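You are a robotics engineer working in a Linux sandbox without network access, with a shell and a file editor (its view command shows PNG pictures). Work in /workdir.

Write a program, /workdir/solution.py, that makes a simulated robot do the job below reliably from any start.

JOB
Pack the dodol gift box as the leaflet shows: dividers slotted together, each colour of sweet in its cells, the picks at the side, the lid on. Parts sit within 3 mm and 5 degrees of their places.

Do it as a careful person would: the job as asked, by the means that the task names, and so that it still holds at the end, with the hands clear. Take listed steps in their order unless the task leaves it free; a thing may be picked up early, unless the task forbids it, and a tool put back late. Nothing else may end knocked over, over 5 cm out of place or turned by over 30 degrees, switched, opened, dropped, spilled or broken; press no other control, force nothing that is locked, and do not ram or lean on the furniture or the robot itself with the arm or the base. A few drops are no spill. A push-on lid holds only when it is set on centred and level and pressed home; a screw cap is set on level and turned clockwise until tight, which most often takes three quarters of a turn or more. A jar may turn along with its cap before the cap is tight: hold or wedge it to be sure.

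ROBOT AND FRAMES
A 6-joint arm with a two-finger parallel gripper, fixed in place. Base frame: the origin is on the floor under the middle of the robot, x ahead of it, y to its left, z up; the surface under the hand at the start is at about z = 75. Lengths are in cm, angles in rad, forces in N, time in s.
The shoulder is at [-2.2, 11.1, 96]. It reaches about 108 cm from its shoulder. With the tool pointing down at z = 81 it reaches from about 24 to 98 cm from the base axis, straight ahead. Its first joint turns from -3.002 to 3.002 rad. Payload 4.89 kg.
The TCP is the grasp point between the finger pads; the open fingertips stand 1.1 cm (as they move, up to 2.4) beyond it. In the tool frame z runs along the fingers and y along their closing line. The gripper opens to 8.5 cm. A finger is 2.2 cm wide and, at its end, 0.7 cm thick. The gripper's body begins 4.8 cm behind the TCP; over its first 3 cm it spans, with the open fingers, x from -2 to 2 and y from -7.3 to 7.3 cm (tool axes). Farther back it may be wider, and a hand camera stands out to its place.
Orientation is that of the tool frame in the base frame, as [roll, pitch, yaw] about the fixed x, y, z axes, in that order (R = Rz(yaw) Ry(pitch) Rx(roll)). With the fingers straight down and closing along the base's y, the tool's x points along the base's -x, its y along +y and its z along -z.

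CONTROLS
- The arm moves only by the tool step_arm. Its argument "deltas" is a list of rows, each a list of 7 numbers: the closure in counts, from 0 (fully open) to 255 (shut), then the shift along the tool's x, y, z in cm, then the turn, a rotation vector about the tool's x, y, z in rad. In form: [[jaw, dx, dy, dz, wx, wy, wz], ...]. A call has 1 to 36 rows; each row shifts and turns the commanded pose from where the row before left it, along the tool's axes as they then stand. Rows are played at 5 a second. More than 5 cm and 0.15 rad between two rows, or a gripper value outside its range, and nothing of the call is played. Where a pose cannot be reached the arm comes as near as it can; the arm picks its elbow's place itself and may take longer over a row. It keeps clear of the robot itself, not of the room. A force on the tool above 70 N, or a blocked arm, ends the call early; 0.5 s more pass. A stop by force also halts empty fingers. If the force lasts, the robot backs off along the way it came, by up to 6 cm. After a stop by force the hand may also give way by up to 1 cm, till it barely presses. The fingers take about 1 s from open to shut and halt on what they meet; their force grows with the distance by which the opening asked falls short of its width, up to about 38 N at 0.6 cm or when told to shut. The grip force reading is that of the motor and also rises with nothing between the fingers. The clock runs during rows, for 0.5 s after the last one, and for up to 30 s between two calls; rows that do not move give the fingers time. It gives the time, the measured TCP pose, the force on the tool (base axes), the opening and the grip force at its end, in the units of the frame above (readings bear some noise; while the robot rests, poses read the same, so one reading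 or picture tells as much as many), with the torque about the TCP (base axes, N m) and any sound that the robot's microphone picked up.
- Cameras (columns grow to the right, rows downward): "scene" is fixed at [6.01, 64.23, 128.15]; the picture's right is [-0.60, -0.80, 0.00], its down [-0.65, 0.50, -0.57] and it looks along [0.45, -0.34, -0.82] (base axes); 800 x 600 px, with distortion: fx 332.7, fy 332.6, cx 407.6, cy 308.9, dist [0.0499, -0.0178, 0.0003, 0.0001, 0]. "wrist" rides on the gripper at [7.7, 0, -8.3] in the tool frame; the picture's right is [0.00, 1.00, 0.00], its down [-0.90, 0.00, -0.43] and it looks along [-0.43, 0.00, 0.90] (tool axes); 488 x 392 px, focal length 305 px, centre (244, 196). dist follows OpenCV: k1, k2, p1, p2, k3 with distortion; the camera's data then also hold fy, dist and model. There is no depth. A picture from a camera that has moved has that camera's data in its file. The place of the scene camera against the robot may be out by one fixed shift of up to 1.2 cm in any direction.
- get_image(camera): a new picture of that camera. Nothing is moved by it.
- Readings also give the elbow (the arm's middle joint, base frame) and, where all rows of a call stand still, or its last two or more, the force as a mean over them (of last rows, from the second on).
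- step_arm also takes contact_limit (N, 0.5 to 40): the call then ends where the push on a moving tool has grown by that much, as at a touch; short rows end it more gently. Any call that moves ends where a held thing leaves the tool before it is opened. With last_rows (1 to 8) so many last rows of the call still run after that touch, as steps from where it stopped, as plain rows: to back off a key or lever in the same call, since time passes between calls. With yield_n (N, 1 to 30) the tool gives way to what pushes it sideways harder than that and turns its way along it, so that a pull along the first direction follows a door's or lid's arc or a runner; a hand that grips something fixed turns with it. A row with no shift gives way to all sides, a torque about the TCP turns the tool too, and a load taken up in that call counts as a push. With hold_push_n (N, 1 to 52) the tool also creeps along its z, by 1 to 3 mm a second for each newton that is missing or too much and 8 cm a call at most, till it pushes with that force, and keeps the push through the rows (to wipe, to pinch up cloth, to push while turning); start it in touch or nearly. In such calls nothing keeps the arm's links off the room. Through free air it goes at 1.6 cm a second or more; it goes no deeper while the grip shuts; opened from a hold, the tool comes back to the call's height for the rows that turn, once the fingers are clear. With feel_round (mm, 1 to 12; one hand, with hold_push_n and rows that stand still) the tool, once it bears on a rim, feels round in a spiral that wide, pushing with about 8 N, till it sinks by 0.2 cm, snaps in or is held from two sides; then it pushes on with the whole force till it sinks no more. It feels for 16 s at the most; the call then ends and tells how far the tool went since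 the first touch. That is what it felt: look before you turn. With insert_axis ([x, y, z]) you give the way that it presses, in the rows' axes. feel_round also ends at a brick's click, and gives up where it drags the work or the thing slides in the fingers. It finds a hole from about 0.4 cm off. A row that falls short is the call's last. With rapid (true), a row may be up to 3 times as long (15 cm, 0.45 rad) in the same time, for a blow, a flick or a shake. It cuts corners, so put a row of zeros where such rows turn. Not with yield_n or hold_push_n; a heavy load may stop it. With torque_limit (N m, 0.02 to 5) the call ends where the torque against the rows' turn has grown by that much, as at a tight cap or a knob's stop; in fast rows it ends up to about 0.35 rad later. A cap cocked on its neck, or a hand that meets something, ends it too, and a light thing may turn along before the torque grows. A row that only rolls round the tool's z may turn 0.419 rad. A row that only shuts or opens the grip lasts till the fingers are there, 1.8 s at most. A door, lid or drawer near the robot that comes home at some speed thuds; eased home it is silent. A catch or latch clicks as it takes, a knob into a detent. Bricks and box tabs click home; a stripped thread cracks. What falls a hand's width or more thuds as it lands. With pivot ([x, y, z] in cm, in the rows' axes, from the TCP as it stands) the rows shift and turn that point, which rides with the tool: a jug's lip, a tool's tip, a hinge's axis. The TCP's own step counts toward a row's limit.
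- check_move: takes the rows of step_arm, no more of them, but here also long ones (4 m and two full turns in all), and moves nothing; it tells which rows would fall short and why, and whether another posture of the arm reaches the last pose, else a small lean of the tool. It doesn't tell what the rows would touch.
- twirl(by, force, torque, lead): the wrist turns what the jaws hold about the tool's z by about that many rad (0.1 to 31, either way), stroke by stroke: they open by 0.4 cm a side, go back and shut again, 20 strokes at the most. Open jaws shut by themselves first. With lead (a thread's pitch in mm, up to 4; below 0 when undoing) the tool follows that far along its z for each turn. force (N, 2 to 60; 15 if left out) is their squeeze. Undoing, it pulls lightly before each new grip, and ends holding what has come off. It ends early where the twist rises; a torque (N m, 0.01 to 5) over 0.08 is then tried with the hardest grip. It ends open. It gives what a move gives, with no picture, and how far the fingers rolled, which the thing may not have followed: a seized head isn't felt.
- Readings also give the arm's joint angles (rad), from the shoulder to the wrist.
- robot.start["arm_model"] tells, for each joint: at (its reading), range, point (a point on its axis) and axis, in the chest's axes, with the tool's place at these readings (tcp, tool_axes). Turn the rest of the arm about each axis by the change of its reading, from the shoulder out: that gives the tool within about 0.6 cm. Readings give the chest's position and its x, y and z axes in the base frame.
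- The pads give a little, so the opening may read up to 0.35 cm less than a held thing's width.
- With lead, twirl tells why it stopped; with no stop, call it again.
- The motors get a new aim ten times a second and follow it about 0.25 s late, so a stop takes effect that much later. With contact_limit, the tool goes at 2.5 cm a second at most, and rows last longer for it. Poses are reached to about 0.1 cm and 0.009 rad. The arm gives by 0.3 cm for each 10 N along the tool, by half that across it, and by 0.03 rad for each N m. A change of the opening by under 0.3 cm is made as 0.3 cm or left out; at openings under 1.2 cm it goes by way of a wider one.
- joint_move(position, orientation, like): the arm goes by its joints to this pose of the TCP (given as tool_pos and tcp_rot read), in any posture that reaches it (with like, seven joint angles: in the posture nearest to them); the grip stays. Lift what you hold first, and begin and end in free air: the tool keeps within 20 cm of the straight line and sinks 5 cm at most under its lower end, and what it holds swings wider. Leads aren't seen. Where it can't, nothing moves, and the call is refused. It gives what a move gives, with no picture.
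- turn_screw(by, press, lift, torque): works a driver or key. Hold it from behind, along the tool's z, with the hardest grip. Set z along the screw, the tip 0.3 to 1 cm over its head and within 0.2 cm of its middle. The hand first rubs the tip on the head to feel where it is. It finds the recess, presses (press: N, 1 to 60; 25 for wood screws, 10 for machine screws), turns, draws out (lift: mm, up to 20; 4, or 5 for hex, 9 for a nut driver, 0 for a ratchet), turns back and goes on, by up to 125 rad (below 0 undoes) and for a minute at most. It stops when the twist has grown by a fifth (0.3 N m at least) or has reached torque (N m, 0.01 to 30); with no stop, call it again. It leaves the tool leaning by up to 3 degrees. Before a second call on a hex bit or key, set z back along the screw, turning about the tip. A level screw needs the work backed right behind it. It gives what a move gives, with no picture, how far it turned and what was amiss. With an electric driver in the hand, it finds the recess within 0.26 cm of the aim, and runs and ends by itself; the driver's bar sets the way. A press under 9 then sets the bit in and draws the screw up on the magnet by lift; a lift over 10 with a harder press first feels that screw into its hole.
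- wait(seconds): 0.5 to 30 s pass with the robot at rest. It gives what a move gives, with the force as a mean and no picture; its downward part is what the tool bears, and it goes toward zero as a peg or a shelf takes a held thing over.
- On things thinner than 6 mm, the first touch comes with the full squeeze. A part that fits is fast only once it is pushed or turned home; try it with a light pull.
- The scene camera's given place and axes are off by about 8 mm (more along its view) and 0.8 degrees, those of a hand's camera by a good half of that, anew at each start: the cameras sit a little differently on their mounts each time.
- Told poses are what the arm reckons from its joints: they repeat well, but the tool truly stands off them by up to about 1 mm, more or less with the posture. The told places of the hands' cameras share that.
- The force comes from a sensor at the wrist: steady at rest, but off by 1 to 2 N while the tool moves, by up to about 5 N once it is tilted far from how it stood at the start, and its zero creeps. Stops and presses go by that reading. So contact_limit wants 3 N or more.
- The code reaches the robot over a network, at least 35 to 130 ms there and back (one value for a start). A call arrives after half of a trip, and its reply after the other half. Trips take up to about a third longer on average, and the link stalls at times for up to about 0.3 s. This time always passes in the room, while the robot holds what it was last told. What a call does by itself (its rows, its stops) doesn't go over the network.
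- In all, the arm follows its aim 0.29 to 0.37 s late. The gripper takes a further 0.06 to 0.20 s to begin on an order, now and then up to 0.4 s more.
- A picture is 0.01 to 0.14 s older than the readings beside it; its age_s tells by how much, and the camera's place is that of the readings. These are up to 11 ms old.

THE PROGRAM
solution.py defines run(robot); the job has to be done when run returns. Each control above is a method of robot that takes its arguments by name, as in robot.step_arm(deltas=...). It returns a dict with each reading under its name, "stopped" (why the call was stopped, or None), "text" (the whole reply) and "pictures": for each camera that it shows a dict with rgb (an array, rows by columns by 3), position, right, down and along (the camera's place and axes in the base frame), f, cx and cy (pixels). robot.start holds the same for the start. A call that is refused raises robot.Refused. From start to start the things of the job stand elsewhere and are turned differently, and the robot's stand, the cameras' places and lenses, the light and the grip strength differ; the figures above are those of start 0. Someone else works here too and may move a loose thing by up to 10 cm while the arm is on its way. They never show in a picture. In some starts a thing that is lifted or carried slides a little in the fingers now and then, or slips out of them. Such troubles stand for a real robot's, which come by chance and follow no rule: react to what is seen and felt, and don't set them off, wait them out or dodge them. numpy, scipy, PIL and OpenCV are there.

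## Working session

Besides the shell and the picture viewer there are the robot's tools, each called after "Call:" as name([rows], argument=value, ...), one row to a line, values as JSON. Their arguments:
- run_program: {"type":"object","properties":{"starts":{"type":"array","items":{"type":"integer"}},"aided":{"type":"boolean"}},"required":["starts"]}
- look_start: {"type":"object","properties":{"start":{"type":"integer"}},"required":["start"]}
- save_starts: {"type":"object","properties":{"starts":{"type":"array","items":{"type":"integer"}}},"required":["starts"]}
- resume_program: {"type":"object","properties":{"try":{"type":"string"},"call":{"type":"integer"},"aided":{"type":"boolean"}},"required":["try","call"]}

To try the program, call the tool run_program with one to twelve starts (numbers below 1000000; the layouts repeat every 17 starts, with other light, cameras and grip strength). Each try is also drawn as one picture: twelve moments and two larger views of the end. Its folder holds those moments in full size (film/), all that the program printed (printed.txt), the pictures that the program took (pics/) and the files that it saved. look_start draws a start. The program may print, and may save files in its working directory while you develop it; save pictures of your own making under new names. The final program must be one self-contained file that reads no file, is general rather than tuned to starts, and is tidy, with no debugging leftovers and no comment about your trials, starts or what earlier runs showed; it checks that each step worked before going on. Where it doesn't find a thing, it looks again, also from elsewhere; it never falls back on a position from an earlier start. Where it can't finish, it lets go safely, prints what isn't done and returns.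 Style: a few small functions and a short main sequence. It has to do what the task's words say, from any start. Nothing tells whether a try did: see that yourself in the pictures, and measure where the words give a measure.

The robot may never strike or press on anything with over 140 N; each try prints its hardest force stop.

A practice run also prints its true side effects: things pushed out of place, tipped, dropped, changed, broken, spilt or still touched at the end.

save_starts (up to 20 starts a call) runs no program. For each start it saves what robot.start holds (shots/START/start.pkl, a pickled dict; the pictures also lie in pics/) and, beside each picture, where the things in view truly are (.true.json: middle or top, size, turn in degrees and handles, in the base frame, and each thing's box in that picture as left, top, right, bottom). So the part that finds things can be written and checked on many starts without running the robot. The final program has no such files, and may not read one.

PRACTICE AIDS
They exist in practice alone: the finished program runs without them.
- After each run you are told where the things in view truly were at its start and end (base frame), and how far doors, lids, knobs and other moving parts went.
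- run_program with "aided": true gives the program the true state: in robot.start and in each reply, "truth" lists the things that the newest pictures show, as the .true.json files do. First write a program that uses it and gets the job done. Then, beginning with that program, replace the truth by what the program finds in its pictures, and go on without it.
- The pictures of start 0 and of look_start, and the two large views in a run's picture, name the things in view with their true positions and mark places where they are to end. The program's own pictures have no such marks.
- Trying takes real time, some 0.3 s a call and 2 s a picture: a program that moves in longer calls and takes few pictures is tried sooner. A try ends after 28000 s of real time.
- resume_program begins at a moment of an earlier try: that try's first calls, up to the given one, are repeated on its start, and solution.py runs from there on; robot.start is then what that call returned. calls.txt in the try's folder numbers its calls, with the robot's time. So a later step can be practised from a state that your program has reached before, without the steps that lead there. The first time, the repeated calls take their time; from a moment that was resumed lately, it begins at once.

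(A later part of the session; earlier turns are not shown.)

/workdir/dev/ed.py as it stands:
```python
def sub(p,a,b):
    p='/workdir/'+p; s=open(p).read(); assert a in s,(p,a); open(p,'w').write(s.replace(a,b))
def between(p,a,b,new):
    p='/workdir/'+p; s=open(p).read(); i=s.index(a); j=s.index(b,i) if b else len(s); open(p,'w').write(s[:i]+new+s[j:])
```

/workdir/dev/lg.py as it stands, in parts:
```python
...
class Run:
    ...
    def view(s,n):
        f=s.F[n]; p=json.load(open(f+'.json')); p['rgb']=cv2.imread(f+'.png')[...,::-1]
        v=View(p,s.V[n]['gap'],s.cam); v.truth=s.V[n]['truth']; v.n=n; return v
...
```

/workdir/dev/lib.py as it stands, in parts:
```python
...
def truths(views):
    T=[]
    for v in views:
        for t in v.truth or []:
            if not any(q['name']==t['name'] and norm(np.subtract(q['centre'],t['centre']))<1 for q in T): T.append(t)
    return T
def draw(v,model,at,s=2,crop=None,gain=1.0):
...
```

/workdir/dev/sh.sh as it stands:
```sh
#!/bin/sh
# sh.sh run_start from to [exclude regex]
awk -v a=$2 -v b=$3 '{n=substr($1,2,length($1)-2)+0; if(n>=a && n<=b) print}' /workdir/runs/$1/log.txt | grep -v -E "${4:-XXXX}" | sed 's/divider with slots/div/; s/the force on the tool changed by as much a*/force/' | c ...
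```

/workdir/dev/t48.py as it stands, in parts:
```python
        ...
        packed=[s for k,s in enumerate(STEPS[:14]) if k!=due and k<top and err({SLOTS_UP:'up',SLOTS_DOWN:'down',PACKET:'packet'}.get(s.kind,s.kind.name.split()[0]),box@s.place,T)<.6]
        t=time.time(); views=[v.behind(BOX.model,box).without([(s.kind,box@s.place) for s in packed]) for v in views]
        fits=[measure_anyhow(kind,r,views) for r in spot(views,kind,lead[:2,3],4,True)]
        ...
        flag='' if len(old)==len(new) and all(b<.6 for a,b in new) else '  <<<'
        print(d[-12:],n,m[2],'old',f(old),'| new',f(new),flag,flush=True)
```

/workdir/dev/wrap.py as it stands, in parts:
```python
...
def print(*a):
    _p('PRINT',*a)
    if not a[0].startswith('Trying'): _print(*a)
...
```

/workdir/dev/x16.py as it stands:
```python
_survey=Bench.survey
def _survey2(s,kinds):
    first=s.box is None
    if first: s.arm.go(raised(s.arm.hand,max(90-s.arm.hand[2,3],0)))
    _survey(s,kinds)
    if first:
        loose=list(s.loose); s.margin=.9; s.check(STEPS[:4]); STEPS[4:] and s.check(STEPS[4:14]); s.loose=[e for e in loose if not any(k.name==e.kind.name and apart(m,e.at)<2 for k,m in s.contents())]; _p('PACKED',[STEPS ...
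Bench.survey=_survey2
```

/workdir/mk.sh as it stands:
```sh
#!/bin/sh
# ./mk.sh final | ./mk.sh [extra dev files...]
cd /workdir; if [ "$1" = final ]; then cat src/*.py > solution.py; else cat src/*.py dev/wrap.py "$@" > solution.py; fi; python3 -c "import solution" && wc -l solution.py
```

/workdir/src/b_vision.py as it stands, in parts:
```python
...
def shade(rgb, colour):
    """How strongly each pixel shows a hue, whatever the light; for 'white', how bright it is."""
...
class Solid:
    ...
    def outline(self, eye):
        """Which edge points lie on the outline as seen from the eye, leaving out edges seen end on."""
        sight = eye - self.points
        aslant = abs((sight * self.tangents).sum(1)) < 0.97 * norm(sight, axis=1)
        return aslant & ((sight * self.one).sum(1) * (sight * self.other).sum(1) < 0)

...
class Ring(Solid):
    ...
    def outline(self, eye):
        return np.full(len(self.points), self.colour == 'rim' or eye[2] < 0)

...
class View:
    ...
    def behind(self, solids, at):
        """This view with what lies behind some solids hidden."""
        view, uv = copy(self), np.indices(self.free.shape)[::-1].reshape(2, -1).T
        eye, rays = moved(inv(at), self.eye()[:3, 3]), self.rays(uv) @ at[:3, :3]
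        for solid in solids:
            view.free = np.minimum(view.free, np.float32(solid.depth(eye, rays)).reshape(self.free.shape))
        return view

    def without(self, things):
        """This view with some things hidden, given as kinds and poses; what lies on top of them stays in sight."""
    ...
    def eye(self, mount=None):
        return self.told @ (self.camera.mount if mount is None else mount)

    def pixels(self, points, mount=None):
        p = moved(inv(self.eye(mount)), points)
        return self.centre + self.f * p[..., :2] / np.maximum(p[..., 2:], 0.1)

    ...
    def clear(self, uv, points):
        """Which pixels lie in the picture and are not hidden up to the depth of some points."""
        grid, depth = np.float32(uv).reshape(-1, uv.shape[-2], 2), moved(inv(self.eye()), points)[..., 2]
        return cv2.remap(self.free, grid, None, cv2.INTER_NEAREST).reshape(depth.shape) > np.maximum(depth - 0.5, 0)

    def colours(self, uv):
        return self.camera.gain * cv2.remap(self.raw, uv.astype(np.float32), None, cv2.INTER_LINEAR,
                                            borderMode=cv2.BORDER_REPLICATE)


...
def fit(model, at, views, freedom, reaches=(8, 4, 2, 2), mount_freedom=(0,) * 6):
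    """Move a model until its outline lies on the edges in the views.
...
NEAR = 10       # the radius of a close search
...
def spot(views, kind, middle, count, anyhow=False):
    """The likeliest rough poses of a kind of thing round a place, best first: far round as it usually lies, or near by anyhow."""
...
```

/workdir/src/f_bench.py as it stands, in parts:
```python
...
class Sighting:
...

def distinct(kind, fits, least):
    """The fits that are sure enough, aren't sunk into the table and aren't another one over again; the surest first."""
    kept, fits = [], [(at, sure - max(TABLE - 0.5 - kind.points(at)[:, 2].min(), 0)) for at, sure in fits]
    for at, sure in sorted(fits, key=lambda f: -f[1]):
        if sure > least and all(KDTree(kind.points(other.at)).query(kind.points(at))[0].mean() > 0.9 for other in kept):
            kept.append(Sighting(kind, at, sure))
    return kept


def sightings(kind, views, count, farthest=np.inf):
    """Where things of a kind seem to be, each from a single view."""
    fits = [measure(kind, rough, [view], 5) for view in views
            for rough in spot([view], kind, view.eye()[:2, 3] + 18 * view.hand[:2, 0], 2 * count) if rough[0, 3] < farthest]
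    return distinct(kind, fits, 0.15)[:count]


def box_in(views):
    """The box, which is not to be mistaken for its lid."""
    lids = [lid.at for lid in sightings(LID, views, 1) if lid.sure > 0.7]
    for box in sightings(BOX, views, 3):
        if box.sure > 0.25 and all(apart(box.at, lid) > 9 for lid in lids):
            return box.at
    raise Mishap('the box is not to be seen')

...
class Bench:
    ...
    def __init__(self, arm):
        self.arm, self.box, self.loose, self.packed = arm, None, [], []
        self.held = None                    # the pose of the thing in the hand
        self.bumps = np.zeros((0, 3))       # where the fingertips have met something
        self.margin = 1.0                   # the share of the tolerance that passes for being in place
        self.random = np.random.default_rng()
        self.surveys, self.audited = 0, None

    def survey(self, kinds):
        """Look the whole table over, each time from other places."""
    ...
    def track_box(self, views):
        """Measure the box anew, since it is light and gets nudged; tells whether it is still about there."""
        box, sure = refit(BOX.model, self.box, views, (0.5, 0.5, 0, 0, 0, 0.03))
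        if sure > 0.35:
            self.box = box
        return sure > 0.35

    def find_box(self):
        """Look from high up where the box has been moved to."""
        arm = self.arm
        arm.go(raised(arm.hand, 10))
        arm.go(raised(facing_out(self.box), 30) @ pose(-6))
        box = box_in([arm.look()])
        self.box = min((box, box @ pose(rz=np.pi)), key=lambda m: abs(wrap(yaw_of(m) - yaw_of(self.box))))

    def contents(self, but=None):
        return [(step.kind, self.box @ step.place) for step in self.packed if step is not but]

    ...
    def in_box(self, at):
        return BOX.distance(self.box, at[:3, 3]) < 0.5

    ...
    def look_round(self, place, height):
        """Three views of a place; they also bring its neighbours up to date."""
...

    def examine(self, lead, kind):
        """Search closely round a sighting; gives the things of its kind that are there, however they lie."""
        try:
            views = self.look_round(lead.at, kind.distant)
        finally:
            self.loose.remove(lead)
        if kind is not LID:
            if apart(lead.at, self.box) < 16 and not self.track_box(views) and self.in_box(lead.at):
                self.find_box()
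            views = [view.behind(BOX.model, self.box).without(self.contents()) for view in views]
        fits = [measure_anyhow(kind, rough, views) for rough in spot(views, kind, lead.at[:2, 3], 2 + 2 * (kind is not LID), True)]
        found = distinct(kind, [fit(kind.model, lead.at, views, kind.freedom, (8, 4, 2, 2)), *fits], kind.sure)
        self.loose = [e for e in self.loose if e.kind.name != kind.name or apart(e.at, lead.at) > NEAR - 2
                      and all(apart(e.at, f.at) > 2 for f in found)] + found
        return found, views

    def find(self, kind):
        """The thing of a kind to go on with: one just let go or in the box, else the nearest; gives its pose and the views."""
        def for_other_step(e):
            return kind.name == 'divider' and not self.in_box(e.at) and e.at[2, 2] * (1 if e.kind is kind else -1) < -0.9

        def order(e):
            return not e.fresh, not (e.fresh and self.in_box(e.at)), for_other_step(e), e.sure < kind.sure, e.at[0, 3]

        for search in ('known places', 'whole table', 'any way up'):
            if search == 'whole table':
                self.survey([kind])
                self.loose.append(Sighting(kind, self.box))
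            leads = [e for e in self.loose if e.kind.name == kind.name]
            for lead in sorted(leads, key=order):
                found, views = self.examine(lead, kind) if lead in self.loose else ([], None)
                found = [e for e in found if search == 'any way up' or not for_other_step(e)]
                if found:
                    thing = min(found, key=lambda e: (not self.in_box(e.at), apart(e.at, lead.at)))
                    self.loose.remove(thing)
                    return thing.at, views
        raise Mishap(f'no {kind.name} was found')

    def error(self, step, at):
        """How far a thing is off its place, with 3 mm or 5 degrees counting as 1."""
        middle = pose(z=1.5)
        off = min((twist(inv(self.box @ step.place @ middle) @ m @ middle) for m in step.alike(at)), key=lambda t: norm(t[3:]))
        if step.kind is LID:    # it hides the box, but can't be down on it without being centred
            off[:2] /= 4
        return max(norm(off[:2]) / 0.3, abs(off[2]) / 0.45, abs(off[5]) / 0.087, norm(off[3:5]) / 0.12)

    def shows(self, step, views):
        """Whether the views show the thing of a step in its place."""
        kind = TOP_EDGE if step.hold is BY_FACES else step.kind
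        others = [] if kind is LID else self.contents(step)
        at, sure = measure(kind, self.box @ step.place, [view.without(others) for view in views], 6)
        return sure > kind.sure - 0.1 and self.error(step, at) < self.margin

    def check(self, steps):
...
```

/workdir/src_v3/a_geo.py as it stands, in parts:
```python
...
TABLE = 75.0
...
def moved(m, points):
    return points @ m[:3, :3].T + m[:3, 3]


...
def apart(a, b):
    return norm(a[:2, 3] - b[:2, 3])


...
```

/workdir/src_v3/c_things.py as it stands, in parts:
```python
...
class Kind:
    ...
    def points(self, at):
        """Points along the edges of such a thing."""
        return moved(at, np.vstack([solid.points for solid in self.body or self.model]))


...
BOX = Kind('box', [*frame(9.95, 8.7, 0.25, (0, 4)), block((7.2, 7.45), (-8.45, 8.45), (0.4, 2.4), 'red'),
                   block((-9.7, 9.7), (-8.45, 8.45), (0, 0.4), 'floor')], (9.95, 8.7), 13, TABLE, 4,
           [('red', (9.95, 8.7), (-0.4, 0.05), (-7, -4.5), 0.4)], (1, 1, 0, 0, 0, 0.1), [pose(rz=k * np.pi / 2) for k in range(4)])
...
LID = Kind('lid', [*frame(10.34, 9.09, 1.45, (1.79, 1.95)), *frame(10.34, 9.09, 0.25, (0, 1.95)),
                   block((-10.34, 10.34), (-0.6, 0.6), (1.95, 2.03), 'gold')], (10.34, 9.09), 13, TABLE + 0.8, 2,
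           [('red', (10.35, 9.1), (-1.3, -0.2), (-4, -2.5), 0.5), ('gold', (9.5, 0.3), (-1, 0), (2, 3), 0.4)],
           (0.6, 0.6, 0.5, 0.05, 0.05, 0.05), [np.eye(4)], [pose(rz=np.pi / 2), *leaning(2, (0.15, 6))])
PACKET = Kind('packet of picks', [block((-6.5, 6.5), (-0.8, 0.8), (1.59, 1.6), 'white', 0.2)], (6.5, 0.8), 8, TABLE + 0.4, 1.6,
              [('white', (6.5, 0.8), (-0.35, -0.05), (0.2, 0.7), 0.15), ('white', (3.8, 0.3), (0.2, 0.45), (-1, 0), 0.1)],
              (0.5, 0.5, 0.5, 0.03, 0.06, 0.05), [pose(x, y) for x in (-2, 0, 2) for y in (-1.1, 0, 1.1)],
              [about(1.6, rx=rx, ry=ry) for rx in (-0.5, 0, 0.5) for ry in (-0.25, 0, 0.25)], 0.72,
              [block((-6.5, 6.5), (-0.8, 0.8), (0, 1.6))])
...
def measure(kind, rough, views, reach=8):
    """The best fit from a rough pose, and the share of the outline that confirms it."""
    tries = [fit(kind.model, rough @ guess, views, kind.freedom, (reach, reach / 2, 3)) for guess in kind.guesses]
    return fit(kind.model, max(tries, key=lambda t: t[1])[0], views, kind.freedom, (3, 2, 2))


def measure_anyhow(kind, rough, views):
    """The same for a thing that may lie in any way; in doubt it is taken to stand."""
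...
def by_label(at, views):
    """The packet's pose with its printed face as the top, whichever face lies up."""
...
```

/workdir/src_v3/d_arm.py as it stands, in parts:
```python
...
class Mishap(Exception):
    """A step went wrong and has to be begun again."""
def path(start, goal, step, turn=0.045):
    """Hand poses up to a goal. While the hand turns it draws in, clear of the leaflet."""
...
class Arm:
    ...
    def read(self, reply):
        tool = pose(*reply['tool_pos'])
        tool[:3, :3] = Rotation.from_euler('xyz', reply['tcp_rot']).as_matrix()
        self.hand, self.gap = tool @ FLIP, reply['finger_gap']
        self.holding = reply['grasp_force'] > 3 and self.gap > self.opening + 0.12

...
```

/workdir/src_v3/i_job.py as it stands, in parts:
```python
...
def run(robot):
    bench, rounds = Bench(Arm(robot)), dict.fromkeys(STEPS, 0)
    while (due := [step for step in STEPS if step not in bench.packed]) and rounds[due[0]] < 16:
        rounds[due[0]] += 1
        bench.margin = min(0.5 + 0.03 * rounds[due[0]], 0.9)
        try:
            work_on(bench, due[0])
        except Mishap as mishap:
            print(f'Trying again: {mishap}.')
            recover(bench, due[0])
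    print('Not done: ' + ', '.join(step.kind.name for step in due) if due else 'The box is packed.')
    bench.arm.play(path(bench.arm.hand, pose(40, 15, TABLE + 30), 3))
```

```bash
cd /workdir; PYTHONPATH=dev python3 - <<'E'
from ed import *
p='src/f_bench.py'
between(p,'def distinct(','def sightings(','''def distinct(kind, fits, least):
    """The fits that are sure enough, aren't sunk into the table or afloat and aren't another one over again; the surest first."""
    kept, fits = [], [(at, sure - np.interp(kind.points(at)[:, 2].min() - TABLE, (-1.5, -0.5, 0.8, 4), (1, 0, 0, 0.1)))
                      for at, sure in fits]
    for at, sure in sorted(fits, key=lambda f: -f[1]):
        if sure > least and all(KDTree(kind.points(other.at)).query(kind.points(at))[0].mean() > 0.9 for other in kept):
            kept.append(Sighting(kind, at, sure))
    return kept


def search(kind, rough, bare, contents):
    """The things of a kind near a rough pose, however they lie. A fit that is mostly hidden by the box's contents counts less."""
    def in_sight(at):
        part, whole = (sum(len(outline(kind.model, at, view)[0]) for view in some) for some in (views, bare))
        return min(part / (0.7 * whole + 1), 1)

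    views = [view.without(contents) for view in bare]
    fits = [measure_anyhow(kind, at, views) for at in spot(views, kind, rough[:2, 3], 2 + 2 * (kind is not LID), True)]
    fits.append(fit(kind.model, rough, views, kind.freedom, (8, 4, 2, 2)))
    return distinct(kind, [(at, sure * in_sight(at)) for at, sure in fits], kind.sure), views


''')
between(p,'    def examine(','    def error(','''    def examine(self, lead, kind):
        """Search closely round a sighting, which is then used up; gives the things of its kind that are there, and the views."""
        try:
            views = self.look_round(lead.at, kind.distant)
        finally:
            self.loose.remove(lead)
        if kind is not LID:
            if apart(lead.at, self.box) < 16 and not self.track_box(views) and self.in_box(lead.at):
                self.find_box()
            views = [view.behind(BOX.model, self.box) for view in views]
        found, views = search(kind, lead.at, views, [] if kind is LID else self.contents())
        self.loose = [e for e in self.loose if e.kind.name != kind.name or apart(e.at, lead.at) > NEAR - 2
                      and all(apart(e.at, f.at) > 2 for f in found)] + found
        return found, views

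    def find(self, kind):
        """The thing of a kind to go on with: one just let go or in the box, else the nearest; gives its pose and the views."""
        def for_other_step(e):
            return kind.name == 'divider' and not self.in_box(e.at) and e.at[2, 2] * (1 if e.kind is kind else -1) < -0.9

        def faint(e):
            return e.sure < kind.sure + 0.07

        def order(e):
            return not e.fresh, not (e.fresh and self.in_box(e.at)), for_other_step(e), e.sure < kind.sure, e.at[0, 3]

        for stage in ('known places', 'whole table', 'doubtful things'):
            if stage == 'whole table':
                self.survey([kind])
                self.loose.append(Sighting(kind, self.box))
            leads = [e for e in self.loose if e.kind.name == kind.name]
            for lead in sorted(leads, key=order):
                found, views = self.examine(lead, kind) if lead in self.loose else ([], None)
                if stage != 'doubtful things':
                    found = [e for e in found if not for_other_step(e) and (lead.fresh or not faint(e))]
                if found:
                    thing = min(found, key=lambda e: (faint(e), not self.in_box(e.at), apart(e.at, lead.at)))
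                    self.loose.remove(thing)
                    return thing.at, views
        raise Mishap(f'no {kind.name} was found')

''')
s=open('dev/t48.py').read()
a=s.index("        t=time.time()"); b=s.index("        old=[")
s=s[:a]+"        found,_=search(kind,lead,[v.behind(BOX.model,box) for v in views],[(s.kind,box@s.place) for s in packed])\n"+s[b:]
s=s.replace("print(d[-12:]","flag and print(d[-12:]")
open('dev/t48.py','w').write(s)
E
cd dev; (OMP_NUM_THREADS=1 python3 t48.py '03[369]_*' 0 > o1.txt 2>&1 &  OMP_NUM_THREADS=1 python3 t48.py '03[369]_*' 1 > o2.txt 2>&1; wait); cat o1.txt o2.txt
```

```text
Still running in the background as job /tmp/bash_jobs.1000/24cc916cde0e (pid 10656).
```

```bash
cat /tmp/bash_jobs.1000/24cc916cde0e/stdout /tmp/bash_jobs.1000/24cc916cde0e/stderr
```

```text
036_start109 636 green old 0.78/0.14 0.52/2.92 | new 0.78/0.14   <<<
036_start109 787 green old 0.77/0.13 | new 0.77/0.13 0.50/2.69   <<<
036_start115 684 packet old 0.95/0.11 0.78/9.75 | new 0.95/0.11   <<<
039_start119 609 green old  | new 0.57/0.18   <<<
039_start119 666 green old 0.63/0.18 | new 0.62/0.18 0.56/0.17   <<<
039_start119 685 green old 0.62/0.16 | new 0.62/0.16 0.58/0.13   <<<
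039_start127 719 green old 0.82/0.18 0.52/9.77 | new 0.82/0.18   <<<
039_start127 936 green old 0.75/0.14 0.51/10.11 | new 0.75/0.13   <<<
039_start127 959 green old 0.74/0.13 0.49/10.10 | new 0.75/0.13   <<<
039_start133 924 brown old 0.78/0.17 0.76/0.14 0.50/2.94 | new 0.78/0.17   <<<
039_start133 940 brown old 0.76/0.12 0.74/0.15 0.48/2.46 | new    <<<
039_start133 949 brown old 0.78/0.22 0.76/0.15 | new 0.76/0.15   <<<
039_start133 965 brown old 0.78/0.22 0.75/0.19 | new 0.75/0.19   <<<
033_start101 589 green old 0.71/0.08 | new 0.71/0.08 0.49/2.72   <<<
033_start101 609 green old 0.72/0.06 | new 0.72/0.06 0.46/2.78   <<<
033_start105 438 down old  | new 0.71/99.00 0.68/99.00   <<<
036_start105 616 green old 0.71/0.15 0.50/10.49 | new 0.71/0.15 0.48/11.11   <<<
036_start105 736 purple old 0.72/0.14 0.46/10.05 | new 0.72/0.14 0.48/8.12   <<<
036_start112 292 brown old 0.71/0.18 0.56/10.55 | new 0.71/0.18   <<<
039_start132 190 down old 0.89/0.14 0.62/5.80 | new 0.90/0.14   <<<
039_start132 1048 brown old 0.81/0.18 0.47/3.45 | new 0.81/0.18   <<<
039_start134 870 purple old 0.81/0.13 0.51/10.68 | new 0.81/0.13 0.48/10.46   <<<
```

```bash
cd /workdir; ./mk.sh dev/x16.py; cd dev; cat > t50.py <<'E'
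from lg import *
for d in sorted(glob.glob('/workdir/runs/03[3679]_*'))+glob.glob('/workdir/runs/026_start1[34]'):
    R=Run(os.path.basename(d)); es=[e for e in R.ev if e['by']=='shows' and e['name']=='packet']
    if not es: continue
    e=es[-1]; views=[R.view(n) for n in e['views']]; box=[q for q in R.ev if q['by']=='track_box' and q['n']<=e['n']][-1]['at']
    line=moved(e['at'],np.linspace((-3.5,0,1.6),(3.5,0,1.6),70)); B=[shade(v.colours(v.pixels(line)[None]),'white')[0] for v in views]
    T=[t['tilt'] for t in truths(views) if t['name'].startswith('bamboo')]
    print(d[-3:],f"{e['sure']:.2f}",T,[f"{np.median(abs(b[3:]-b[:-3])):.3f}/{v.behind(BOX.model,box).clear(v.pixels(line),line).mean():.1f}" for b,v in zip(B,views)])
E
OMP_NUM_THREADS=1 python3 t50.py
```

```text
1390 solution.py
101 0.97 [0] ['0.286/1.0', '0.291/1.0', '0.286/1.0']
102 0.95 [0] ['0.263/1.0', '0.242/1.0', '0.387/1.0']
103 0.85 [0] ['0.205/1.0', '0.310/1.0', '0.043/1.0']
104 0.98 [0] ['0.340/1.0', '0.313/1.0', '0.334/1.0']
105 0.98 [0] ['0.314/1.0', '0.366/1.0', '0.138/1.0']
106 0.97 [0] ['0.300/1.0', '0.416/1.0', '0.324/1.0']
107 0.90 [0] ['0.222/1.0', '0.323/1.0', '0.349/1.0']
108 0.90 [0] ['0.341/1.0', '0.418/1.0', '0.469/1.0']
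105 0.98 [0] ['0.386/1.0', '0.376/1.0', '0.143/1.0']
109 0.96 [0] ['0.424/1.0', '0.404/1.0', '0.363/1.0']
110 0.96 [0] ['0.352/1.0', '0.330/1.0', '0.119/1.0']
111 0.94 [0] ['0.432/1.0', '0.361/1.0', '0.365/1.0']
112 0.97 [0] ['0.198/1.0', '0.198/1.0', '0.198/1.0']
113 0.94 [0] ['0.171/1.0', '0.172/1.0', '0.214/1.0']
114 0.93 [0] ['0.285/1.0', '0.242/1.0', '0.273/1.0']
115 0.94 [0] ['0.332/1.0', '0.274/1.0', '0.340/1.0']
116 0.90 [0] ['0.414/1.0', '0.485/1.0', '0.025/1.0']
122 0.92 [0] ['0.195/1.0', '0.241/1.0', '0.116/1.0']
127 0.95 [0] ['0.244/1.0', '0.337/1.0', '0.097/1.0']
132 0.95 [90] ['0.018/1.0', '0.013/1.0', '0.012/1.0']
133 0.93 [0] ['0.430/1.0', '0.481/1.0', '0.003/1.0']
134 0.94 [0] ['0.432/1.0', '0.413/1.0', '0.439/1.0']
t14 0.76 [0] ['0.307/1.0', '0.301/1.0', '0.295/1.0']
```

Call:
resume_program(try="039_start119", call=599, aided=true)

```text
start 119: the program ran to its end; ended at 1133 s after 0 calls; force stops 0; side effects: none; picture: runs/040_start119/film.png
truly, at the start (base frame, cm): red gift box middle [61.3, 11.0, 77.0], turned -87.0 degrees; slotted card divider middle [46.5, 43.7, 76.8], turned -90.0 degrees; slotted card divider middle [50.5, 43.7, 76.8], turned -90.0 degrees; slotted card divider middle [54.5, 43.7, 76.8], turned -90.0 degrees; slotted card divider middle [58.5, 43.7, 76.8], turned -90.0 degrees; brown soursop sweet middle [73.6, 52.1, 77.3], turned -19.0 degrees; brown soursop sweet middle [64.0, 52.2, 77.3], turned 51.0 degrees; brown soursop sweet middle [51.7, -9.7, 77.3], turned -90.0 degrees; green pandan sweet middle [72.0, 39.4, 77.3], turned 148.0 degrees; green pandan sweet middle [66.1, 45.5, 77.3], turned -10.0 degrees; green pandan sweet middle [39.5, -18.3, 76.5], turned 147.0 degrees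; purple yam sweet middle [70.2, 26.3, 76.5], turned -41.0 degrees; purple yam sweet middle [64.0, 35.2, 77.3], turned 145.0 degrees; purple yam sweet middle [46.5, -28.3, 77.3], turned 148.0 degrees; bamboo pick packet middle [37.3, -1.8, 75.8], turned -132.0 degrees; window lid middle [66.7, -15.0, 77.9], turned -90.0 degrees
truly, at the end (base frame, cm): red gift box middle [62.0, 12.6, 77.0], turned -86.0 degrees; slotted card divider middle [64.8, 14.1, 76.4], turned -85.0 degrees; slotted card divider middle [59.1, 13.7, 76.4], turned -86.0 degrees; slotted card divider middle [62.2, 11.1, 76.4], turned -176.0 degrees; slotted card divider middle [61.7, 16.7, 76.4], turned -176.0 degrees; brown soursop sweet middle [56.6, 7.7, 76.9], turned -88.0 degrees; brown soursop sweet middle [61.9, 13.9, 76.9], turned -85.0 degrees; brown soursop sweet middle [67.1, 20.0, 76.9], turned -85.0 degrees; green pandan sweet middle [64.8, 15.7, 78.9], turned 150.0 degrees; green pandan sweet middle [67.6, 14.2, 76.9], turned -86.0 degrees; green pandan sweet middle [52.1, -3.5, 77.3], turned 148.0 degrees; purple yam sweet middle [70.2, 26.3, 76.5], turned -41.0 degrees; purple yam sweet middle [66.5, 39.8, 77.3], turned 143.0 degrees; purple yam sweet middle [46.5, -28.3, 77.3], turned 148.0 degrees; bamboo pick packet middle [37.3, -1.8, 75.8], turned -132.0 degrees; window lid middle [66.7, -15.0, 77.9], turned -90.0 degrees
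CRASH  line 517, in __init__
    self.camera = Camera(inv(told_pose(robot.start['pictures']['wrist'])) @ self.hand)
                                       ~~~~~~~~~~~~~~~~~~~~~~~^^^^^^^^^
KeyError: 'wrist'
```

```bash
cd /workdir; PYTHONPATH=dev python3 - <<'E'
from ed import *
p='src/f_bench.py'
sub(p,'''        return sure > kind.sure - 0.1 and self.error(step, at) < self.margin
''','''        if kind is PACKET:      # once it has rolled over in its narrow channel, no finger gets beside it
            self.label_up = by_label(at, views) is at
        return sure > kind.sure - 0.1 and self.error(step, at) < self.margin
''')
sub(p,"        self.surveys, self.audited = 0, None\n","        self.surveys, self.audited, self.label_up = 0, None, True\n")
p='src/i_job.py'
sub(p,'''    print('Not done: ' + ', '.join(step.kind.name for step in due) if due else 'The box is packed.')
''','''    undone = [step.kind.name for step in due] + ['turning the label of the picks up'] * (not bench.label_up)
    print('Not done: ' + ', '.join(undone) if undone else 'The box is packed.')
''')
E
./mk.sh dev/x16.py
```

```text
1393 solution.py
```

Call:
resume_program(try="039_start119", call=603, aided=true)

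```text
start 119: the program ran to its end; ended at 2048 s after 516 calls; force stops 0; side effects: none; picture: runs/041_start119/film.png
truly, at the start (base frame, cm): red gift box middle [61.3, 11.0, 77.0], turned -87.0 degrees; slotted card divider middle [46.5, 43.7, 76.8], turned -90.0 degrees; slotted card divider middle [50.5, 43.7, 76.8], turned -90.0 degrees; slotted card divider middle [54.5, 43.7, 76.8], turned -90.0 degrees; slotted card divider middle [58.5, 43.7, 76.8], turned -90.0 degrees; brown soursop sweet middle [73.6, 52.1, 77.3], turned -19.0 degrees; brown soursop sweet middle [64.0, 52.2, 77.3], turned 51.0 degrees; brown soursop sweet middle [51.7, -9.7, 77.3], turned -90.0 degrees; green pandan sweet middle [72.0, 39.4, 77.3], turned 148.0 degrees; green pandan sweet middle [66.1, 45.5, 77.3], turned -10.0 degrees; green pandan sweet middle [39.5, -18.3, 76.5], turned 147.0 degrees; purple yam sweet middle [70.2, 26.3, 76.5], turned -41.0 degrees; purple yam sweet middle [64.0, 35.2, 77.3], turned 145.0 degrees; purple yam sweet middle [46.5, -28.3, 77.3], turned 148.0 degrees; bamboo pick packet middle [37.3, -1.8, 75.8], turned -132.0 degrees; window lid middle [66.7, -15.0, 77.9], turned -90.0 degrees
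truly, at the end (base frame, cm): red gift box middle [61.6, 13.4, 77.0], turned -85.0 degrees; slotted card divider middle [64.3, 14.9, 76.4], turned -85.0 degrees; slotted card divider middle [58.6, 14.4, 76.4], turned -85.0 degrees; slotted card divider middle [61.7, 11.8, 76.4], turned -174.0 degrees; slotted card divider middle [61.2, 17.5, 76.4], turned -175.0 degrees; brown soursop sweet middle [56.2, 8.4, 76.9], turned -87.0 degrees; brown soursop sweet middle [61.4, 14.6, 76.9], turned -84.0 degrees; brown soursop sweet middle [66.5, 20.8, 76.9], turned -84.0 degrees; green pandan sweet middle [62.0, 9.0, 76.9], turned 155.0 degrees; green pandan sweet middle [67.2, 15.1, 76.9], turned -85.0 degrees; green pandan sweet middle [55.3, 19.9, 76.9], turned 154.0 degrees; purple yam sweet middle [61.0, 20.3, 76.9], turned 156.0 degrees; purple yam sweet middle [55.7, 14.2, 76.9], turned 156.0 degrees; purple yam sweet middle [67.7, 9.4, 76.9], turned 157.0 degrees; bamboo pick packet middle [62.4, 4.8, 76.2], turned -175.0 degrees; window lid middle [61.5, 13.4, 79.5], turned 95.0 degrees
The box is packed.
```

```bash
cd /workdir; python3 dev/sum.py '041_*'; python3 dev/verdict.py '041_*'; sh dev/sh.sh 041_start119 0 130 | cut -c1-330 | grep -v "error\|LOW" | head -70
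```

```text
041_start119 14 rounds: #0[0] low0.68 low0.66 low0.42 low0.10 low0.13 low0.09 low0.06 low0.09 low0.65 | #7[39] !place:green sweet did not go in stand_aside | #7[84] !place:green sweet did not go in stand_aside | #9[177] survey | #12[315] survey | #13[372] low0.45 | #13[381] survey | #14[457] low0.45
041_start119 worst 0.19 cm 2 deg OK | The box is packed.
[0] work_on ======= #0 up t 0
[21]   fit calibrate box [15, 17, 19, 21] 0.89 moved (1.02 -0.74 0.00 | 0.0 0.0 -0.4)
[21]   fit calibrate box [15, 17, 19, 21] 0.89 moved (-0.48 -0.74 0.00 | 0.0 0.0 -0.4)
[21]   fit calibrate box [15, 17, 19, 21] 0.89 moved (-1.98 -0.74 0.00 | 0.0 0.0 -0.4)
[21] survey lid 67,-15 0.96; up 60,14 0.87; up 63,12 0.68; up 68,-17 0.68; up 65,14 0.58; up 67,-13 0.58; packet 52,-2 0.75; packet 61,20 0.70; packet 58,9 0.70; brown 67,20 0.60; 
[30]   fit look_round up [24, 27, 30] 0.50 moved (-0.49 -0.82 0.01 | -22.5 -1.1 -0.2)
[30]   fit look_round brown [24, 27, 30] 0.33 moved (-0.06 0.26 -0.28 | 15.0 12.7 -5.4)
[30]   fit look_round green [24, 27, 30] 0.55 moved (-1.41 0.97 1.57 | -21.7 8.7 -12.4)
[30]   fit look_round green [24, 27, 30] 0.42 moved (-0.03 -0.46 -0.29 | -19.5 -0.5 -11.9)
[30]   fit track_box box [24, 27, 30] 0.83 moved (0.02 0.00 0.00 | 0.0 0.0 0.1)
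[39]   fit track_box box [33, 36, 39] 0.82 moved (-0.01 -0.01 0.00 | 0.0 0.0 -0.0)
[39] PACKED [0, 1, 2, 3, 4, 5, 6]
[39] work_on ======= #7 green t 1238.5
[48]   fit look_round packet [42, 45, 48] 0.50 moved (0.67 -0.68 -1.71 | -0.2 -0.0 -0.4)
[48] examine green lead 52.2,-3.4,0.7 y27 t2 0.58 [42, 45, 48]: 52.2,-3.4,0.7 y27 t1 0.59 <err 0.08 0.07 -0.05 y148 t0>
[49] choose_grip usual hand 52.2,-3.4,3.9 y-3 t1 open 4.70 held (0.00 -0.00 -3.12 | 0.0 0.0 -90.0) room 1.45
[51]   fit pick green [42, 45, 48, 51] 0.59 moved (-0.01 0.02 0.00 | 0.5 0.4 -0.0)
[51]   fit pick green [51] 0.64 moved (0.01 0.02 0.00 | 0.0 -0.0 -0.0)
[55] grip 3.30 gap 3.77 18.7N
[57]   fit in_hand green [57] 0.56 moved (-0.22 -0.04 0.04 | 0.0 1.0 2.8)
[57] pick held (0.01 0.19 -3.10 | 1.0 0.8 -87.5)
[57] place 
[59]   fit in_hand green [59] 0.53 moved (0.05 -0.05 0.03 | -0.3 -0.7 -2.5)
[59]   fit track_box box [59] 0.89 moved (-0.04 0.00 0.00 | 0.0 0.0 -0.1)
[61]   fit in_hand green [61] 0.55 moved (-0.00 -0.03 0.03 | -0.3 -0.5 -0.3)
[61]   fit track_box box [61] 0.88 moved (0.02 -0.02 0.00 | 0.0 0.0 0.0)
[62]   STOP stopped in row 6: force t 1285.6 [67.7, 14.27, 81.44] F [0.6, -0.6, 2.2] T [0.07, -0.01, 0.02] gap 3.77
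[62] feel short 2.35 z 6.44 F [0.6, -0.6, 2.2]
[65]   fit in_hand green [65] 0.57 moved (0.00 -0.01 0.01 | -0.3 -0.1 0.2)
[65]   fit track_box box [65] 0.86 moved (-0.08 -0.13 0.00 | 0.0 0.0 0.3)
[67]   fit in_hand green [67] 0.56 moved (-0.01 0.00 -0.01 | -0.3 0.4 -0.4)
[67]   fit track_box box [67] 0.87 moved (0.01 -0.00 0.00 | 0.0 0.0 0.1)
[68]   STOP stopped in row 7: force t 1292.9 [67.54, 14.29, 81.42] F [-0.6, -0.8, 2.2] T [0.11, -0.11, 0.02] gap 3.77
[68] feel short 2.34 z 6.42 F [-0.6, -0.8, 2.2]
[71]   fit in_hand green [71] 0.56 moved (-0.00 -0.01 0.00 | 0.2 -0.0 0.3)
[71]   fit track_box box [71] 0.87 moved (0.00 -0.02 0.00 | 0.0 0.0 0.0)
[73]   fit in_hand green [73] 0.59 moved (0.01 -0.01 0.01 | -0.3 -0.3 -0.1)
[73]   fit track_box box [73] 0.84 moved (0.02 0.05 0.00 | 0.0 0.0 -0.1)
[74]   STOP stopped in row 7: force t 1300.3 [67.58, 14.32, 81.43] F [-0.1, -0.5, 1.8] T [0.05, -0.04, 0.02] gap 3.77
[74] feel short 2.37 z 6.43 F [-0.1, -0.5, 1.8]
[75] MISHAP in place the green sweet did not go in
[75] PRINT Trying again: the green sweet did not go in.
[75] recover 
[76] stand_aside 
[81]   STOP stopped in row 10: force t 1319.0 [35.95, 12.76, 78.08] F [-0.1, -0.8, 1.4] T [0.12, -0.07, 0.02] gap 3.77
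[81] feel short 0.27 z 3.08 F [-0.1, -0.8, 1.4]
[84] lay at 35.9,12.9,0.1 y-71 t0
[84] work_on ======= #7 green t 1323.1
[94]   fit look_round green [88, 91, 94] 0.62 moved (-0.72 0.34 0.01 | 1.1 1.3 7.8)
[94]   fit track_box box [88, 91, 94] 0.83 moved (0.01 -0.03 0.00 | 0.0 0.0 0.1)
[94] examine green lead 67.6,14.4,0.4 y-86 t0 0.00 [88, 91, 94]: 64.1,15.8,2.4 y35 t1 0.57 <err 0.04 0.07 -0.05 y156 t0>; 67.6,14.4,0.3 y35 t3 0.51 <err 0.06 0.08 -0.06 y-86 t0>
[95] choose_grip usual hand 64.2,15.8,5.5 y5 t1 open 4.70 held (0.00 -0.00 -3.12 | 0.0 0.0 -90.0) room 0.77
[97]   fit pick green [88, 91, 94, 97] 0.61 moved (0.01 -0.01 0.01 | -0.2 -0.3 -0.1)
[97]   fit pick green [97] 0.57 moved (0.01 -0.01 -0.00 | 0.0 -0.0 0.0)
[101] grip 3.30 gap 3.77 18.8N
[103]   fit in_hand green [103] 0.64 moved (-0.19 -0.06 0.07 | 1.1 0.6 0.7)
[103] pick held (-0.02 0.16 -3.08 | 1.0 -0.5 -89.5)
[103] place 
[105]   fit in_hand green [105] 0.57 moved (0.03 -0.05 0.03 | -0.9 -1.1 -0.9)
[105]   fit track_box box [105] 0.89 moved (-0.01 -0.00 0.00 | 0.0 0.0 -0.0)
[107]   fit in_hand green [107] 0.57 moved (0.00 -0.02 0.02 | 0.1 -0.3 -0.5)
[107]   fit track_box box [107] 0.86 moved (-0.00 -0.01 0.00 | 0.0 0.0 -0.1)
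[108]   STOP stopped in row 7: force t 1361.6 [67.61, 14.29, 81.43] F [-0.1, -0.5, 1.7] T [0.07, -0.04, 0.01] gap 3.77
[108] feel short 2.35 z 6.43 F [-0.1, -0.5, 1.7]
[111]   fit in_hand green [111] 0.57 moved (-0.01 -0.02 0.02 | 0.0 0.3 0.9)
[111]   fit track_box box [111] 0.88 moved (0.01 0.01 0.00 | 0.0 0.0 0.0)
[113]   fit in_hand green [113] 0.56 moved (0.00 0.01 -0.01 | -0.1 -0.3 -0.3)
[113]   fit track_box box [113] 0.87 moved (-0.01 -0.01 0.00 | 0.0 0.0 0.0)
[114]   STOP stopped in row 6: force t 1368.8 [67.59, 14.29, 81.43] F [0.2, -0.3, 2.0] T [0.04, 0.01, -0.01] gap 3.77
[114] feel short 2.37 z 6.43 F [0.2, -0.3, 2.0]
```

```bash
cd /workdir; grep "survey\|examine packet\|work_on" runs/041_start119/log.txt | cut -c1-700
```

```text
[0] work_on ======= #0 up t 0
[21] survey lid 67,-15 0.96; up 60,14 0.87; up 63,12 0.68; up 68,-17 0.68; up 65,14 0.58; up 67,-13 0.58; packet 52,-2 0.75; packet 61,20 0.70; packet 58,9 0.70; brown 67,20 0.60; brown 62,14 0.58; brown 57,8 0.58; brown 64,20 0.51; green 52,-4 0.63; green 67,17 0.58; green 68,15 0.50; purple 67,40 0.60; purple 70,26 0.57; purple 47,-28 0.57 mount (0.55 -0.49 -0.27 | 0.3 -0.1 0.3)
[39] work_on ======= #7 green t 1238.5
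[84] work_on ======= #7 green t 1323.1
[130] work_on ======= #7 green t 1396.7
[140] work_on ======= #8 green t 1408.4
[177] work_on ======= #9 green t 1472.2
[189] survey lid 67,-15 0.96; up 68,-17 0.68; up 67,-13 0.58; packet 52,-2 0.50; packet 61,20 0.70; packet 58,9 0.70; brown 64,20 0.33; purple 67,40 0.60; purple 70,26 0.57; purple 47,-28 0.57; green 36,13 0.54 mount (0.55 -0.49 -0.27 | 0.3 -0.1 0.3)
[227] work_on ======= #10 purple t 1557.8
[265] work_on ======= #11 purple t 1625.2
[315] work_on ======= #12 purple t 1707.7
[336] survey lid 67,-15 0.96; up 68,-17 0.68; up 67,-13 0.58; packet 52,-2 0.50; packet 61,20 0.70; packet 58,9 0.70; brown 64,20 0.33; green 62,13 0.00; purple 67,40 0.62 mount (0.55 -0.49 -0.27 | 0.3 -0.1 0.3)
[372] work_on ======= #13 packet t 1804.1
[381] work_on ======= #13 packet t 1814.3
[390] examine packet lead 51.6,-1.5,0.7 y-0 t0 0.50 [384, 387, 390]: 
[399] examine packet lead 58.3,9.4,0.2 y93 t5 0.70 [393, 396, 399]: 
[408] examine packet lead 61.2,20.5,0.9 y14 t12 0.70 [402, 405, 408]: 
[420] survey lid 67,-15 0.96; up 68,-17 0.68; up 67,-13 0.58; brown 64,20 0.33; green 62,13 0.00; purple 62,13 0.00; packet 37,-2 0.98; packet 64,6 0.69; packet 61,7 0.69 mount (0.55 -0.49 -0.27 | 0.3 -0.1 0.3)
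[429] examine packet lead 37.4,-1.7,0.1 y48 t2 0.95 [423, 426, 429]: 37.4,-1.7,0.1 y48 t4 0.95 <err 0.04 0.09 0.07 y-132 t0>
[457] work_on ======= #14 lid t 1938.7
[466] work_on ======= #10 purple t 1948.4
[475] work_on ======= #14 lid t 1963.5
```

```bash
cd /workdir/dev; rm -f ../v.png; cat > t51.py <<'E'
from lg import *
R=Run('041_start119'); ns=list(R.V)[:6]; views=[R.view(n) for n in ns]
for v in views:
    for r in spot([v],PACKET,v.eye()[:2,3]+18*v.hand[:2,0],6):
        at,s=measure(PACKET,r,[v],5); print(v.n,r[:2,3],at[:3,3],round(s,2),round(PACKET.points(at)[:,2].min(),2))
cv2.imwrite('/workdir/v.png',np.hstack([draw(v,None,None,1) for v in views[1:4]]))
E
OMP_NUM_THREADS=1 python3 t51.py
```

```text
3 [27.733 76.675] [30.065 76.208 75.805] 0.32 75.76
3 [38.483 84.925] [40.663 84.61  75.407] 0.47 75.26
3 [60.233 20.925] [60.755 20.51  76.073] 0.72 75.33
3 [51.233 18.675] [51.26  17.636 75.217] 0.35 75.06
3 [50.983 86.175] [49.689 84.731 75.984] 0.39 75.59
3 [35.733 82.175] [35.631 82.019 75.626] 0.46 75.46
5 [51.613 -1.822] [51.827 -1.883 75.099] 0.65 75.04
5 [60.363 12.428] [59.854 10.166 76.089] 0.6 75.8
5 [65.113  7.428] [65.034  6.728 74.914] 0.65 73.39
5 [64.113  9.928] [62.018 10.322 75.694] 0.67 74.76
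5 [50.613 -5.322] [51.086 -6.396 75.211] 0.53 74.31
5 [74.863 24.678] [74.922 25.406 75.452] 0.39 75.31
7 [56.233  9.184] [56.175  9.296 75.088] 0.72 74.64
7 [60.733 11.684] [61.3   11.671 75.773] 0.69 75.72
7 [60.233 14.934] [59.697 14.291 75.964] 0.7 75.89
7 [50.733 -5.316] [51.097 -6.184 75.364] 0.47 74.5
7 [64.483 -7.566] [66.552 -7.171 75.759] 0.61 75.14
7 [ 67.733 -18.816] [ 66.236 -18.836  75.987] 0.51 75.37
9 [60.472 12.023] [63.345 11.976 75.694] 0.63 75.54
9 [59.222  9.523] [58.348  9.429 75.21 ] 0.7 74.63
9 [68.472 12.523] [70.396 12.432 75.795] 0.56 75.24
9 [70.972  4.273] [70.845  4.787 75.611] 0.39 75.23
9 [64.222 18.523] [62.861 17.412 76.082] 0.49 75.89
9 [52.222 11.773] [52.476 11.437 75.284] 0.49 75.09
11 [70.903  4.862] [72.703  5.289 75.648] 0.54 75.51
11 [54.653  4.112] [54.527  4.139 75.963] 0.63 75.87
11 [54.153 -1.638] [52.571 -1.434 75.496] 0.47 75.41
11 [74.403 -1.888] [76.627 -0.968 75.655] 0.39 75.1
11 [68.153 22.612] [68.336 22.702 75.594] 0.4 75.36
11 [84.653 27.862] [83.506 28.308 76.152] 0.59 75.44
13 [64.934 20.477] [62.819 20.365 75.296] 0.63 75.27
13 [74.934 25.227] [74.618 26.005 75.401] 0.46 75.23
13 [76.684 19.227] [77.106 19.286 75.434] 0.45 74.97
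13 [84.184 26.477] [84.087 24.713 75.533] 0.51 75.24
13 [64.434 16.727] [63.784 16.012 75.34 ] 0.4 75.22
13 [77.184 16.727] [77.358 17.8   75.339] 0.36 75.12
```

```bash
cd /workdir; ./mk.sh; OMP_NUM_THREADS=1 python3 dev/fake.py 0 2>&1 | tail -3
```

```text
1385 solution.py
numpy/_core/_methods.py:136: RuntimeWarning: invalid value encountered in divide
  ret = um.true_divide(
Not done: divider, divider, divider, divider, brown sweet, brown sweet, brown sweet, green sweet, green sweet, green sweet, purple sweet, purple sweet, purple sweet, packet of picks, lid
```

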